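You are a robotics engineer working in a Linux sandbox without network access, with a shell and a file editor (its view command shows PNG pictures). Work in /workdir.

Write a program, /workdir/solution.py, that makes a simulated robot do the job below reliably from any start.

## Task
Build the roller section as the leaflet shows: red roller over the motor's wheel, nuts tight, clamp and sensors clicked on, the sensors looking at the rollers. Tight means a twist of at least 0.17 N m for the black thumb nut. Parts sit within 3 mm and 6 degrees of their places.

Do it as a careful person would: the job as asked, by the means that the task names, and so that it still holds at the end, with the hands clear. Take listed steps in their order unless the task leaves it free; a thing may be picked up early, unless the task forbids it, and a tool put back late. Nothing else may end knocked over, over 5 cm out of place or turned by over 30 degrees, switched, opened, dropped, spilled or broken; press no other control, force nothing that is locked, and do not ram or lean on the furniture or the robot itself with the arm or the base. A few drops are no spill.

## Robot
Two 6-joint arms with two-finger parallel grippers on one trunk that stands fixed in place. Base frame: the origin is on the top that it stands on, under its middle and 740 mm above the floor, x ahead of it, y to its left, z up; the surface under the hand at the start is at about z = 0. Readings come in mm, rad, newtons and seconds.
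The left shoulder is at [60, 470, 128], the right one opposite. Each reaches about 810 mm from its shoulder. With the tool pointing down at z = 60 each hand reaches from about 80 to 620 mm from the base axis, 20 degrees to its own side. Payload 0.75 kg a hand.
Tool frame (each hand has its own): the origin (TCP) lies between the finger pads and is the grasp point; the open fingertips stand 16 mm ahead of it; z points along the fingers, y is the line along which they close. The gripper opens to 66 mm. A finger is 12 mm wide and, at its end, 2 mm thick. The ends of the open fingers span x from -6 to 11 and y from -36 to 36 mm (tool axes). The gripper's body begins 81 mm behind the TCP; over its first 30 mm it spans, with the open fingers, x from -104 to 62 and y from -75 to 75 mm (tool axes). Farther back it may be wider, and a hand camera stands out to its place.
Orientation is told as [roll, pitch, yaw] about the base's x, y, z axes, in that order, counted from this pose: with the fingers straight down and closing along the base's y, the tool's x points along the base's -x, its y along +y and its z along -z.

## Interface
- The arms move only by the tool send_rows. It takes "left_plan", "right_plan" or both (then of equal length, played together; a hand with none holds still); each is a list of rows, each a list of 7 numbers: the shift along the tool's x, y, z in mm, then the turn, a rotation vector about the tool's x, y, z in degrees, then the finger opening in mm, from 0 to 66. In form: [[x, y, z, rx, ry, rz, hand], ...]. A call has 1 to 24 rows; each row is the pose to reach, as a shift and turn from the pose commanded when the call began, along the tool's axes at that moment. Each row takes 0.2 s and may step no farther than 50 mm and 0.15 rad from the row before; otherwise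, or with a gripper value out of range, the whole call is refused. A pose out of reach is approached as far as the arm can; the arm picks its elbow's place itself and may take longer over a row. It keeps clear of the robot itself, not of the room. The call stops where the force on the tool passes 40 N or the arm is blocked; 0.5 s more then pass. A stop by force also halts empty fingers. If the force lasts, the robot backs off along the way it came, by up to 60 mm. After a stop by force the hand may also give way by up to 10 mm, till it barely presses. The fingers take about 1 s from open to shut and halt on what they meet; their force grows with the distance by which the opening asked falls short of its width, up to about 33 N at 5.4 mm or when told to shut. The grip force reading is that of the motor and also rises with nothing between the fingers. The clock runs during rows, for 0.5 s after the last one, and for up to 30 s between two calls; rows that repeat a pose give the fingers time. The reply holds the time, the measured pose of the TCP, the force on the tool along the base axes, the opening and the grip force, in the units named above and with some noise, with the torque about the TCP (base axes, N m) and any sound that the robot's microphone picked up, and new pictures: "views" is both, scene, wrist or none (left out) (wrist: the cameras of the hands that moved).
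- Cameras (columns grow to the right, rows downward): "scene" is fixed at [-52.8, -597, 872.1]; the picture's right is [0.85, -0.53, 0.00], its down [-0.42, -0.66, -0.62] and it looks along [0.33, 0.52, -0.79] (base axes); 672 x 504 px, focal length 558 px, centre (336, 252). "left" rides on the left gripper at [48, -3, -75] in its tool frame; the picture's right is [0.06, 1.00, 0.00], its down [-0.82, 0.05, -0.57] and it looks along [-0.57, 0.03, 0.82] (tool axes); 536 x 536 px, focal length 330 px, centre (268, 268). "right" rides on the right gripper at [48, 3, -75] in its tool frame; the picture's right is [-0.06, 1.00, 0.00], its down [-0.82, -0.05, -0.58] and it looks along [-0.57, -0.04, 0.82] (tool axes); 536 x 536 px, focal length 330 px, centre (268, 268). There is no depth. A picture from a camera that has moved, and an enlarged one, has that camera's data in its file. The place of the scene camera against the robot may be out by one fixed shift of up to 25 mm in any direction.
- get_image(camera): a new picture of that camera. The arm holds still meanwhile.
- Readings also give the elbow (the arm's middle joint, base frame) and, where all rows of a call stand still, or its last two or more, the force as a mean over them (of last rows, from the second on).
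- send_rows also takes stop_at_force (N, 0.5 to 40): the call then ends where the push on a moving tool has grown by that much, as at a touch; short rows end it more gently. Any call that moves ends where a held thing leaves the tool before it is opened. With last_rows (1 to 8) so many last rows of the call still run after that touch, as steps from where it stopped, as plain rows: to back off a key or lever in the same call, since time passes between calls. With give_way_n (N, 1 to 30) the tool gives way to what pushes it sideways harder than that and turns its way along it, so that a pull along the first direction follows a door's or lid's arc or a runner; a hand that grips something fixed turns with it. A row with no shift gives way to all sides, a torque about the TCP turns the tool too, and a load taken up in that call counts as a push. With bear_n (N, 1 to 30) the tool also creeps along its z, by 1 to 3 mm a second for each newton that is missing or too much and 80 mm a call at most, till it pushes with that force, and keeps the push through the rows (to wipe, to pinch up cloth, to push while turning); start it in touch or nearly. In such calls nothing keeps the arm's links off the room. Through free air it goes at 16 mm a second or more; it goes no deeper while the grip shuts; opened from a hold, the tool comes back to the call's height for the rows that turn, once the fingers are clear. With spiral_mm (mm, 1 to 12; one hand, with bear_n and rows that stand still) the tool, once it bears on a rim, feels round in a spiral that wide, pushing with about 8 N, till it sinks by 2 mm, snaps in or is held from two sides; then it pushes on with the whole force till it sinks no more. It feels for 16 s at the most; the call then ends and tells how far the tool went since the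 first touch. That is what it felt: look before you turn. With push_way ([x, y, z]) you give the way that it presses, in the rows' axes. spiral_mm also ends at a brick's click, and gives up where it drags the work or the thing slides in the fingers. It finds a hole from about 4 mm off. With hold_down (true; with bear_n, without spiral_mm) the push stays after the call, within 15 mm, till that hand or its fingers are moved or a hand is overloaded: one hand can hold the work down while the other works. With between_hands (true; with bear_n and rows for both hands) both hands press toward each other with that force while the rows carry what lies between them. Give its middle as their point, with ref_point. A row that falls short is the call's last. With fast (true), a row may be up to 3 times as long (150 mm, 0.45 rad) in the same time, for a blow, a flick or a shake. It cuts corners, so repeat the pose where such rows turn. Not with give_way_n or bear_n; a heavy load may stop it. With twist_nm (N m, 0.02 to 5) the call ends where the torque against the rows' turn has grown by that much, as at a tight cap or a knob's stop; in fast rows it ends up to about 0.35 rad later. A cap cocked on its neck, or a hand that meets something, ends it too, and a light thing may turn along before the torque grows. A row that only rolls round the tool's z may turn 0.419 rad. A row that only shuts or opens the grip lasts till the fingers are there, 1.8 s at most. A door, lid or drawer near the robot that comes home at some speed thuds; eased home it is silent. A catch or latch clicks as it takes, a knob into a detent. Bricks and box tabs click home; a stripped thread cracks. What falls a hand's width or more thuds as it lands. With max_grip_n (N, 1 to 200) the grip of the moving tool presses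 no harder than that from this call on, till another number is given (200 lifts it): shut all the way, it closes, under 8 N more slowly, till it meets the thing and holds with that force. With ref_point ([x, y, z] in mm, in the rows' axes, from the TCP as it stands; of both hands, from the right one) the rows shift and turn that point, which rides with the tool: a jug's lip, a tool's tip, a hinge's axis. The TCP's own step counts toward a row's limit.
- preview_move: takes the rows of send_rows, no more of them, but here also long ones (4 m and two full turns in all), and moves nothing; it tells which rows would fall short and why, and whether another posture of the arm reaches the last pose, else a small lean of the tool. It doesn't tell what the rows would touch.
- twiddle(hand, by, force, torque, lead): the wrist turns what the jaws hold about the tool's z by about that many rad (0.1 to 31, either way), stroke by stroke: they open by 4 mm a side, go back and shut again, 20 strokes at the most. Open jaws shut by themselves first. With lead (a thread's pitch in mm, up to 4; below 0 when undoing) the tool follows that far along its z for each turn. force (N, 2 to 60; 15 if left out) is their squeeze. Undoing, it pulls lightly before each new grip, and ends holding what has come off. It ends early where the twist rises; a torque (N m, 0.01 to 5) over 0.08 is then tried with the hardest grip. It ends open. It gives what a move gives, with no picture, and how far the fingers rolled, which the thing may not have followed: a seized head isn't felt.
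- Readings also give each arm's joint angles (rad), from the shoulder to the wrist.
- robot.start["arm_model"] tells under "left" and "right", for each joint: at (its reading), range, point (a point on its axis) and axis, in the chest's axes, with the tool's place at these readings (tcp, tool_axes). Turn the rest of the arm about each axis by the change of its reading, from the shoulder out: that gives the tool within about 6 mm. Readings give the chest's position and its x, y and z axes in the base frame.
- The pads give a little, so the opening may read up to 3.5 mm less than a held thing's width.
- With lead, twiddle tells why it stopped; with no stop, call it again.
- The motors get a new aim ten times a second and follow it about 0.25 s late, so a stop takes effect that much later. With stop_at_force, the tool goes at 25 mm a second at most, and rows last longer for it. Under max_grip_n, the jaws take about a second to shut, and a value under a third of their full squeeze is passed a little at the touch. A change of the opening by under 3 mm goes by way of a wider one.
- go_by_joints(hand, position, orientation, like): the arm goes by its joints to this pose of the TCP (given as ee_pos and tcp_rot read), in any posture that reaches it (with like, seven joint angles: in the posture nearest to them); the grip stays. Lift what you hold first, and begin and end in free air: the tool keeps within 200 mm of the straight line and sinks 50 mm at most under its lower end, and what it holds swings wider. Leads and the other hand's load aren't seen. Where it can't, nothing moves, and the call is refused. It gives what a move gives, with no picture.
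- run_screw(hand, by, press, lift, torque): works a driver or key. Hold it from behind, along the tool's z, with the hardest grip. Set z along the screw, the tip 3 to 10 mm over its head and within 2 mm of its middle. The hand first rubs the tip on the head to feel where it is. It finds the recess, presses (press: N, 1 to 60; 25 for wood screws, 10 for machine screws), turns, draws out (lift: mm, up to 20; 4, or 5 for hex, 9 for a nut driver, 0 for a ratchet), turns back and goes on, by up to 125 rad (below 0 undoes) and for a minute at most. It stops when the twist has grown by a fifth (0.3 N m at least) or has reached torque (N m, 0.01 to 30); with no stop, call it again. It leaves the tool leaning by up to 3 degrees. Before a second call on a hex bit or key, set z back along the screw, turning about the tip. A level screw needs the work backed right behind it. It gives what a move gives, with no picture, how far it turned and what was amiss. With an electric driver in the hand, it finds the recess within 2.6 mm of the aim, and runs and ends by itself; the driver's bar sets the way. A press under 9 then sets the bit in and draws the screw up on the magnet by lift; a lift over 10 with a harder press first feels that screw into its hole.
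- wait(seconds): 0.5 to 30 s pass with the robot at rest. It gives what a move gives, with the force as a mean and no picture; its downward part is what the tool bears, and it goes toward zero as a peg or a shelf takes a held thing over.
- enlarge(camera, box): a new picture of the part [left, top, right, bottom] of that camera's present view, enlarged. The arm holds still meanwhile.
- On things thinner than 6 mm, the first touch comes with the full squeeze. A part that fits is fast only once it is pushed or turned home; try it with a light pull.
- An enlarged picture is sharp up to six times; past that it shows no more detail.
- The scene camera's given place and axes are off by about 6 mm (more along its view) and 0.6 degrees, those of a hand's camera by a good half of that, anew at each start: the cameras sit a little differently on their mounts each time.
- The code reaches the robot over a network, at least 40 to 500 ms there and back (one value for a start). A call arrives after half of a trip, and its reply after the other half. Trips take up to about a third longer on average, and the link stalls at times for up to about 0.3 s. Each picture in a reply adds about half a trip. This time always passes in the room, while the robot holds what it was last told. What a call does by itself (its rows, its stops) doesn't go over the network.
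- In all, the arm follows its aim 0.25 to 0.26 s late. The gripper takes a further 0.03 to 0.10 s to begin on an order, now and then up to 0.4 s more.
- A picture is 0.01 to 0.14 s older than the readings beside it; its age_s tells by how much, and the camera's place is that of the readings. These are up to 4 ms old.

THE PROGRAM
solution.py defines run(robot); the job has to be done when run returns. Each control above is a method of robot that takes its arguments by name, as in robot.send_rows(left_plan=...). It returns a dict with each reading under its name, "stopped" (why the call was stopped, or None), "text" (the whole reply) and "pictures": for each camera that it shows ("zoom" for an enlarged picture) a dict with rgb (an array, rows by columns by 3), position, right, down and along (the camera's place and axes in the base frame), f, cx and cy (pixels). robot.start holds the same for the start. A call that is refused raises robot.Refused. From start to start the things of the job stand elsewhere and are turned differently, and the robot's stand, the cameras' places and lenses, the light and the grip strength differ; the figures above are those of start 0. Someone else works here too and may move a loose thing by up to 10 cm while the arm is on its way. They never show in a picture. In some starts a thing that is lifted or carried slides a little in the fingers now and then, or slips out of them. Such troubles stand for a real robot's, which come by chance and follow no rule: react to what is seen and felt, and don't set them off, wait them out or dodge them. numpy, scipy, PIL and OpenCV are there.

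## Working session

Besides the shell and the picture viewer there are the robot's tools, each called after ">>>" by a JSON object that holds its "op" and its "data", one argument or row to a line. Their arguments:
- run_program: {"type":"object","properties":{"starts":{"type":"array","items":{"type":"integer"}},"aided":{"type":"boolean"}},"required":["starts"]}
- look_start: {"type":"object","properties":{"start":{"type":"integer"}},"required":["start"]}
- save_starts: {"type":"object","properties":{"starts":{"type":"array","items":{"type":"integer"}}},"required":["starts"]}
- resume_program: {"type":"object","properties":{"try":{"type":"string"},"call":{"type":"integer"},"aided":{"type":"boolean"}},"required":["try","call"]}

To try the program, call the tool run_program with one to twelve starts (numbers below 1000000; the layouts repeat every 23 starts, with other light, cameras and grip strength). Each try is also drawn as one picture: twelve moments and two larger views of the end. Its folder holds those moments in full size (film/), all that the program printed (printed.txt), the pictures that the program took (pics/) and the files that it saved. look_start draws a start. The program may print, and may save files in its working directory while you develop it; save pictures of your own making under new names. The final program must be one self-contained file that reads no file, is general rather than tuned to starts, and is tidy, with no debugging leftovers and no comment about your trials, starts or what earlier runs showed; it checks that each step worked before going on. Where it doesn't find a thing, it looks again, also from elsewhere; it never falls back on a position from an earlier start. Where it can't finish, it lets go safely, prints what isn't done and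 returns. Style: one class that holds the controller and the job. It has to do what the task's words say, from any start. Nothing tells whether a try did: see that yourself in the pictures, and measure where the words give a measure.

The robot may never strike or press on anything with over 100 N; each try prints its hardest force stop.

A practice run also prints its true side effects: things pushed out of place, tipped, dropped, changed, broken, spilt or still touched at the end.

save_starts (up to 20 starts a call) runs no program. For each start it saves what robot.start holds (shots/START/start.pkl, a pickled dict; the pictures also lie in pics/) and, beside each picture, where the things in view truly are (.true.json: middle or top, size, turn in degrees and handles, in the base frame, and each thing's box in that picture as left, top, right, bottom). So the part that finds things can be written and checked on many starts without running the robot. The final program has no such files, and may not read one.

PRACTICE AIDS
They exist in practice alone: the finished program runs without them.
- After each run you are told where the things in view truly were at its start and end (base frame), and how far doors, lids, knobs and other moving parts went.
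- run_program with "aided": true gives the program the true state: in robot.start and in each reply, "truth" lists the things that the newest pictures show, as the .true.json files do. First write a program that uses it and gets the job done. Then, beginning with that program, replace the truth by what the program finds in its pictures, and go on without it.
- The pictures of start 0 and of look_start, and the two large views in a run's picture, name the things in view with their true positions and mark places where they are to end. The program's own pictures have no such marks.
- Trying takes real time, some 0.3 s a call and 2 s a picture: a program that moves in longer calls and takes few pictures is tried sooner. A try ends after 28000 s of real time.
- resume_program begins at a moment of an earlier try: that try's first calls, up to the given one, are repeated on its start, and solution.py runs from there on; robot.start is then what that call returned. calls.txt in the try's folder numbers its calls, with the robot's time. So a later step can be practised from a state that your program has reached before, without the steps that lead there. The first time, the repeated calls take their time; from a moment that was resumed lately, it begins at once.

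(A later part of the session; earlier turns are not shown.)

```bash
cd /workdir/runs; for s in 0 1 2 3 6; do echo "=== $s"; awk '/==== trial/{f=1} /errors/{f=0} f' 028_start$s/dev.txt | grep -v "^   pic\|servo\|dip\|held in\|search\|press\|push_home" | cut -c1-190 | head -75; done
```

```text
=== 0
==== trial pink_frame:-35 63
#63 t=164 cpu=15 fetch pink frame 
#63 t=164 cpu=15 pick left pink frame cost 1.25 [490.46 206.85 56.00 | 0.00 0.00 -87.75] w 8 at [490.34 209.85   0.  ] aside 0  False
   #71 fingers 0 -> 7.3 33.1
#72 t=180 cpu=15 set_down left 
#75 t=188 cpu=15 release left
   #76 fingers 18 -> 17.5 0.6
==== tipped 77
==== step 3 pink frame call 77
#77 t=191 cpu=15 fetch pink frame 
   found pink frame [492.3 208.9   1.2] up [ 0.   -0.01  1.  ]
#84 t=208 cpu=18 pick left pink frame cost 1.30 [492.09 205.91 57.20 | 0.26 -0.21 -88.24] w 8 at [492.29 208.94   1.21] aside 0  False
   #92 fingers 0 -> 7.2 32.7
#93 t=223 cpu=18 insert left  
  !! insert: the pink frame has slid too far in the fingers
  !!! mount RuntimeError the pink frame has slid too far in the fingers
#96 t=230 cpu=18 recover
#96 t=230 cpu=18 start_afresh left 25
#98 t=233 cpu=18 set_down left 
#101 t=241 cpu=19 release left
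   #102 fingers 18 -> 17.3 0.0
==== again 3 pink frame call 103
#103 t=244 cpu=19 fetch pink frame 
#103 t=244 cpu=19 pick left pink frame cost 0.09 [136.58 56.82 56.00 | 0.00 0.00 -60.10] w 8 at [135.08  59.42   0.  ] aside 0  False
   #110 fingers 0 -> 7.4 33.5
#111 t=256 cpu=19 insert left  
#129 t=285 cpu=20 release left
   #130 fingers 18 -> 17.5 0.0
#131 t=289 cpu=20 inspect left pink frame
#133 t=292 cpu=20 withdraw
=== 1
==== trial pink_frame:35 63
#63 t=167 cpu=13 fetch pink frame 
#63 t=167 cpu=13 pick left pink frame cost 0.41 [478.33 219.40 56.00 | -0.00 -0.00 -90.93] w 8 at [478.38 222.4    0.  ] aside 0  False
   #73 fingers 0 -> 7.4 33.3
#74 t=185 cpu=13 set_down left 
#77 t=194 cpu=13 release left
   #78 fingers 18 -> 17.6 0.0
==== tipped 79
==== step 3 pink frame call 79
#79 t=198 cpu=13 fetch pink frame 
   found pink frame [456.6 232.8   0.8] up [ 0.   -0.01  1.  ]
   found pink frame [456.  233.6   0.3] up [-0. -0.  1.]
#84 t=209 cpu=15 pick left pink frame cost 0.31 [455.77 230.62 56.29 | 0.08 -0.12 -91.32] w 8 at [455.97 233.6    0.29] aside 0  False
   #93 fingers 0 -> 7.5 33.1
#94 t=226 cpu=15 insert left  
#123 t=273 cpu=16 release left
   #124 fingers 18 -> 17.5 0.0
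#125 t=276 cpu=16 inspect left pink frame
#127 t=279 cpu=16 withdraw
=== 2
==== trial green_frame:-35 63
#63 t=162 cpu=14 fetch green frame 
#63 t=162 cpu=14 pick right green frame cost 2.12 [475.60 -173.73 57.59 | 12.00 -12.87 85.35] w 8 at [ 475.71 -172.21    0.  ] aside 0  False
   #71 fingers 0 -> 7.6 31.8
#72 t=178 cpu=15 set_down right 
#75 t=187 cpu=15 release right
   #76 fingers 18 -> 18.6 0.0
==== tipped 77
==== step 2 green frame call 77
#77 t=190 cpu=15 fetch green frame 
   found green frame [ 476.6 -173.1    1.9] up [-0. -0.  1.]
   found green frame [ 476.1 -185.8    1.7] up [ 0. -0.  1.]
#82 t=201 cpu=17 pick right green frame cost 2.13 [475.97 -187.31 59.33 | 11.94 -12.92 84.93] w 8 at [ 476.1  -185.78    1.75] aside 0  False
   #92 fingers 0 -> 7.5 31.6
#93 t=219 cpu=17 insert right  
#119 t=260 cpu=18 release right
   #120 fingers 18 -> 18.6 0.0
#121 t=264 cpu=18 inspect right green frame
#123 t=266 cpu=18 withdraw
=== 3
==== trial green_frame:35:front 63
#63 t=162 cpu=16 fetch green frame 
#63 t=162 cpu=16 pick right green frame cost 2.25 [475.36 -129.10 57.59 | 12.09 -12.82 86.06] w 8 at [ 475.45 -127.58    0.  ] aside 0  False
   #73 fingers 0 -> 7.4 25.3
#74 t=182 cpu=16 set_down right 
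#78 t=192 cpu=16 release right
   #79 fingers 18 -> 17.7 0.8
==== tipped 80
==== step 2 green frame call 80
#80 t=195 cpu=16 fetch green frame 
   found green frame [156.  -28.3  32.3] up [-0.11  0.96 -0.25]
   found green frame [156.3 -27.8  32.4] up [-0.11  0.96 -0.25]
#87 t=213 cpu=22 pick right green frame cost 6.68 [220.98 -31.47 27.78 | -5.48 33.65 -4.56] w 31 at [156.32 -27.84  32.37] aside 0 RELAY RIGHTING
   #98 send_rows: stopped in row 3 (right hand): the force on the tool passed its limit at 40 N (the readings are from after the stop); the commanded pose is now the measured one stopped in 
  !! fetch: the right arm didn't get there: stopped in row 3 (right hand): the force on the tool passed its limit at 40 N (the readings are from after the stop); the commanded pose is now th
  !!! mount RuntimeError the right arm didn't get there: stopped in row 3 (right hand): the force on the tool passed its limit at 40 N (the readings are from after the stop); the commanded p
#98 t=235 cpu=23 recover
#98 t=235 cpu=23 start_afresh right 25
==== again 2 green frame call 100
#100 t=239 cpu=23 fetch green frame 
   found green frame [156.3 -27.9  32.3] up [-0.11  0.96 -0.25]
#104 t=248 cpu=28 pick left green frame cost 7.54 [220.97 -31.54 27.72 | -5.47 33.60 -4.59] w 31 at [156.31 -27.89  32.25] aside 0 RELAY RIGHTING
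   #111 send_rows: stopped in row 6 (left hand): the force on the tool passed its limit at 50 N (the readings are from after the stop); the commanded pose is now the measured one stopped in 
  !! fetch: the left arm didn't get there: stopped in row 6 (left hand): the force on the tool passed its limit at 50 N (the readings are from after the stop); the commanded pose is now the 
  !!! mount RuntimeError the left arm didn't get there: stopped in row 6 (left hand): the force on the tool passed its limit at 50 N (the readings are from after the stop); the commanded pos
#111 t=269 cpu=29 recover
#111 t=269 cpu=29 start_afresh left 25
==== again 2 green frame call 113
#113 t=272 cpu=29 fetch green frame 
   found green frame [156.4 -27.7  32.3] up [-0.11  0.96 -0.25]
#119 t=289 cpu=36 pick left green frame cost 8.41 [164.17 -28.90 51.62 | -16.37 6.86 -92.94] w 5.5 at [156.42 -27.67  32.25] aside 0 RELAY RIGHTING
   #129 fingers 0 -> 5.2 25.3
#130 t=316 cpu=37 set_down left 
#133 t=324 cpu=37 release left
   #134 fingers 15.5 -> 15.2 0.0
   found green frame [135.6  61.3  12.6] up [ 0.    0.99 -0.15]
   found green frame [146.3  96.9   0.7] up [ 0.05 -0.19  0.98]
#140 t=338 cpu=39 pick left green frame cost 0.74 [135.91 91.19 55.55 | 10.59 -6.22 -89.33] w 8 at [146.27  96.93   0.74] aside 0  False
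   found green frame [135.5  61.3  13. ] up [-0.    0.99 -0.15]
   found green frame [146.3  95.2   0.5] up [ 0.03 -0.19  0.98]
#146 t=356 cpu=42 pick left green frame cost 0.73 [135.85 90.45 55.42 | 9.79 -7.09 -89.35] w 8 at [146.27  95.16   0.52] aside 0  False
   found green frame [135.6  61.2  13. ] up [ 0.    0.99 -0.15]
   found green frame [135.4  60.7  13. ] up [-0.    0.99 -0.15]
#154 t=380 cpu=49 pick left green frame cost 6.10 [200.30 61.10 15.15 | -0.26 27.58 0.32] w 31 at [135.42  60.68  13.02] aside 0 RELAY RIGHTING
   found green frame [135.7  61.3  12.7] up [ 0.    0.99 -0.15]
   found green frame [146.1  92.7   1.1] up [ 0.01 -0.19  0.98]
#160 t=397 cpu=52 pick left green frame cost 0.72 [135.63 89.07 56.12 | 8.97 -8.00 -89.33] w 8 at [146.12  92.71   1.15] aside 0  False
   found green frame [135.8  61.3  12.6] up [ 0.    0.99 -0.15]
   found green frame [135.6  60.8  13.1] up [-0.    0.99 -0.15]
#168 t=421 cpu=59 pick left green frame cost 6.21 [200.46 61.17 15.25 | -0.22 27.55 0.33] w 31 at [135.58  60.75  13.1 ] aside 0 RELAY RIGHTING
   found green frame [146.8  89.4  -2.1] up [ 0.03 -0.18  0.98]
#177 t=442 cpu=61 pick left green frame cost 0.75 [136.61 84.51 52.80 | 9.76 -6.78 -89.29] w 8 at [146.82  89.4   -2.12] aside 0  False
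   found green frame [135.7  61.4  12.8] up [-0.    0.99 -0.15]
   found green frame [146.5  91.9  -2.6] up [ 0.   -0.18  0.98]
#183 t=460 cpu=64 pick left green frame cost 0.71 [136.26 88.73 52.42 | 8.43 -8.16 -89.31] w 8 at [146.51  91.94  -2.62] aside 0  False
  !! fetch: the green frame can't be picked up
  !!! mount RuntimeError the green frame can't be picked up
FAILED green_frame:35:front the green frame can't be picked up
#185 t=467 cpu=64 recover
#185 t=467 cpu=64 start_afresh left 25
#187 t=471 cpu=64 withdraw
=== 6
==== trial pink_frame:35:front 63
#63 t=167 cpu=13 fetch pink frame 
#63 t=167 cpu=13 pick left pink frame cost 0.26 [469.35 232.46 56.00 | -0.00 -0.00 -90.42] w 8 at [469.37 235.46   0.  ] aside 0  False
   #71 fingers 0 -> 7.5 26.2
#72 t=182 cpu=13 set_down left 
#76 t=193 cpu=13 release left
   #77 fingers 18 -> 17.7 0.4
==== tipped 78
==== step 3 pink frame call 78
#78 t=196 cpu=13 fetch pink frame 
   found pink frame [148.9  30.4   0.3] up [0. 0. 1.]
   found pink frame [149.5  40.9  -2.4] up [0.01 0.   1.  ]
#83 t=208 cpu=15 pick left pink frame cost 0.08 [149.75 37.36 53.52 | 0.21 0.60 -90.44] w 8 at [149.53  40.86  -2.45] aside 0  False
   #90 fingers 0 -> 7.5 26.1
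#91 t=223 cpu=15 insert left  
#110 t=254 cpu=16 release left
   #111 fingers 18 -> 17.7 0.1
#112 t=257 cpu=16 inspect left pink frame
#114 t=260 cpu=16 withdraw
```

```bash
cd /workdir; ls; ls runs | tail -20; wc -l src/*.py; diff -rq src src_027
```

```text
dev
pics
runs
shots
solution.py
src
src_017
src_020
src_021
src_022
src_024
src_026
src_027
start0
027_start100
027_start101
027_start102
027_start103
027_start104
027_start105
027_start106
027_start107
027_start108
027_start109
027_start98
027_start99
028_start0
028_start1
028_start2
028_start3
028_start4
028_start5
028_start6
028_start7
   257 src/a_geometry.py
   196 src/ab_models.py
   211 src/b_vision.py
   116 src/bb_spot.py
     9 src/build.py
   195 src/c1_belief.py
   241 src/c2_move.py
   146 src/c3_find.py
   462 src/c4_job.py
    70 src/experiments.py
   127 src/experiments_old.py
   106 src/hook.py
   101 src/hook_old.py
  2237 total
Files src/ab_models.py and src_027/ab_models.py differ
Files src/bb_spot.py and src_027/bb_spot.py differ
Files src/c1_belief.py and src_027/c1_belief.py differ
Files src/c2_move.py and src_027/c2_move.py differ
Files src/c3_find.py and src_027/c3_find.py differ
Files src/c4_job.py and src_027/c4_job.py differ
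Files src/experiments.py and src_027/experiments.py differ
Files src/hook.py and src_027/hook.py differ
```

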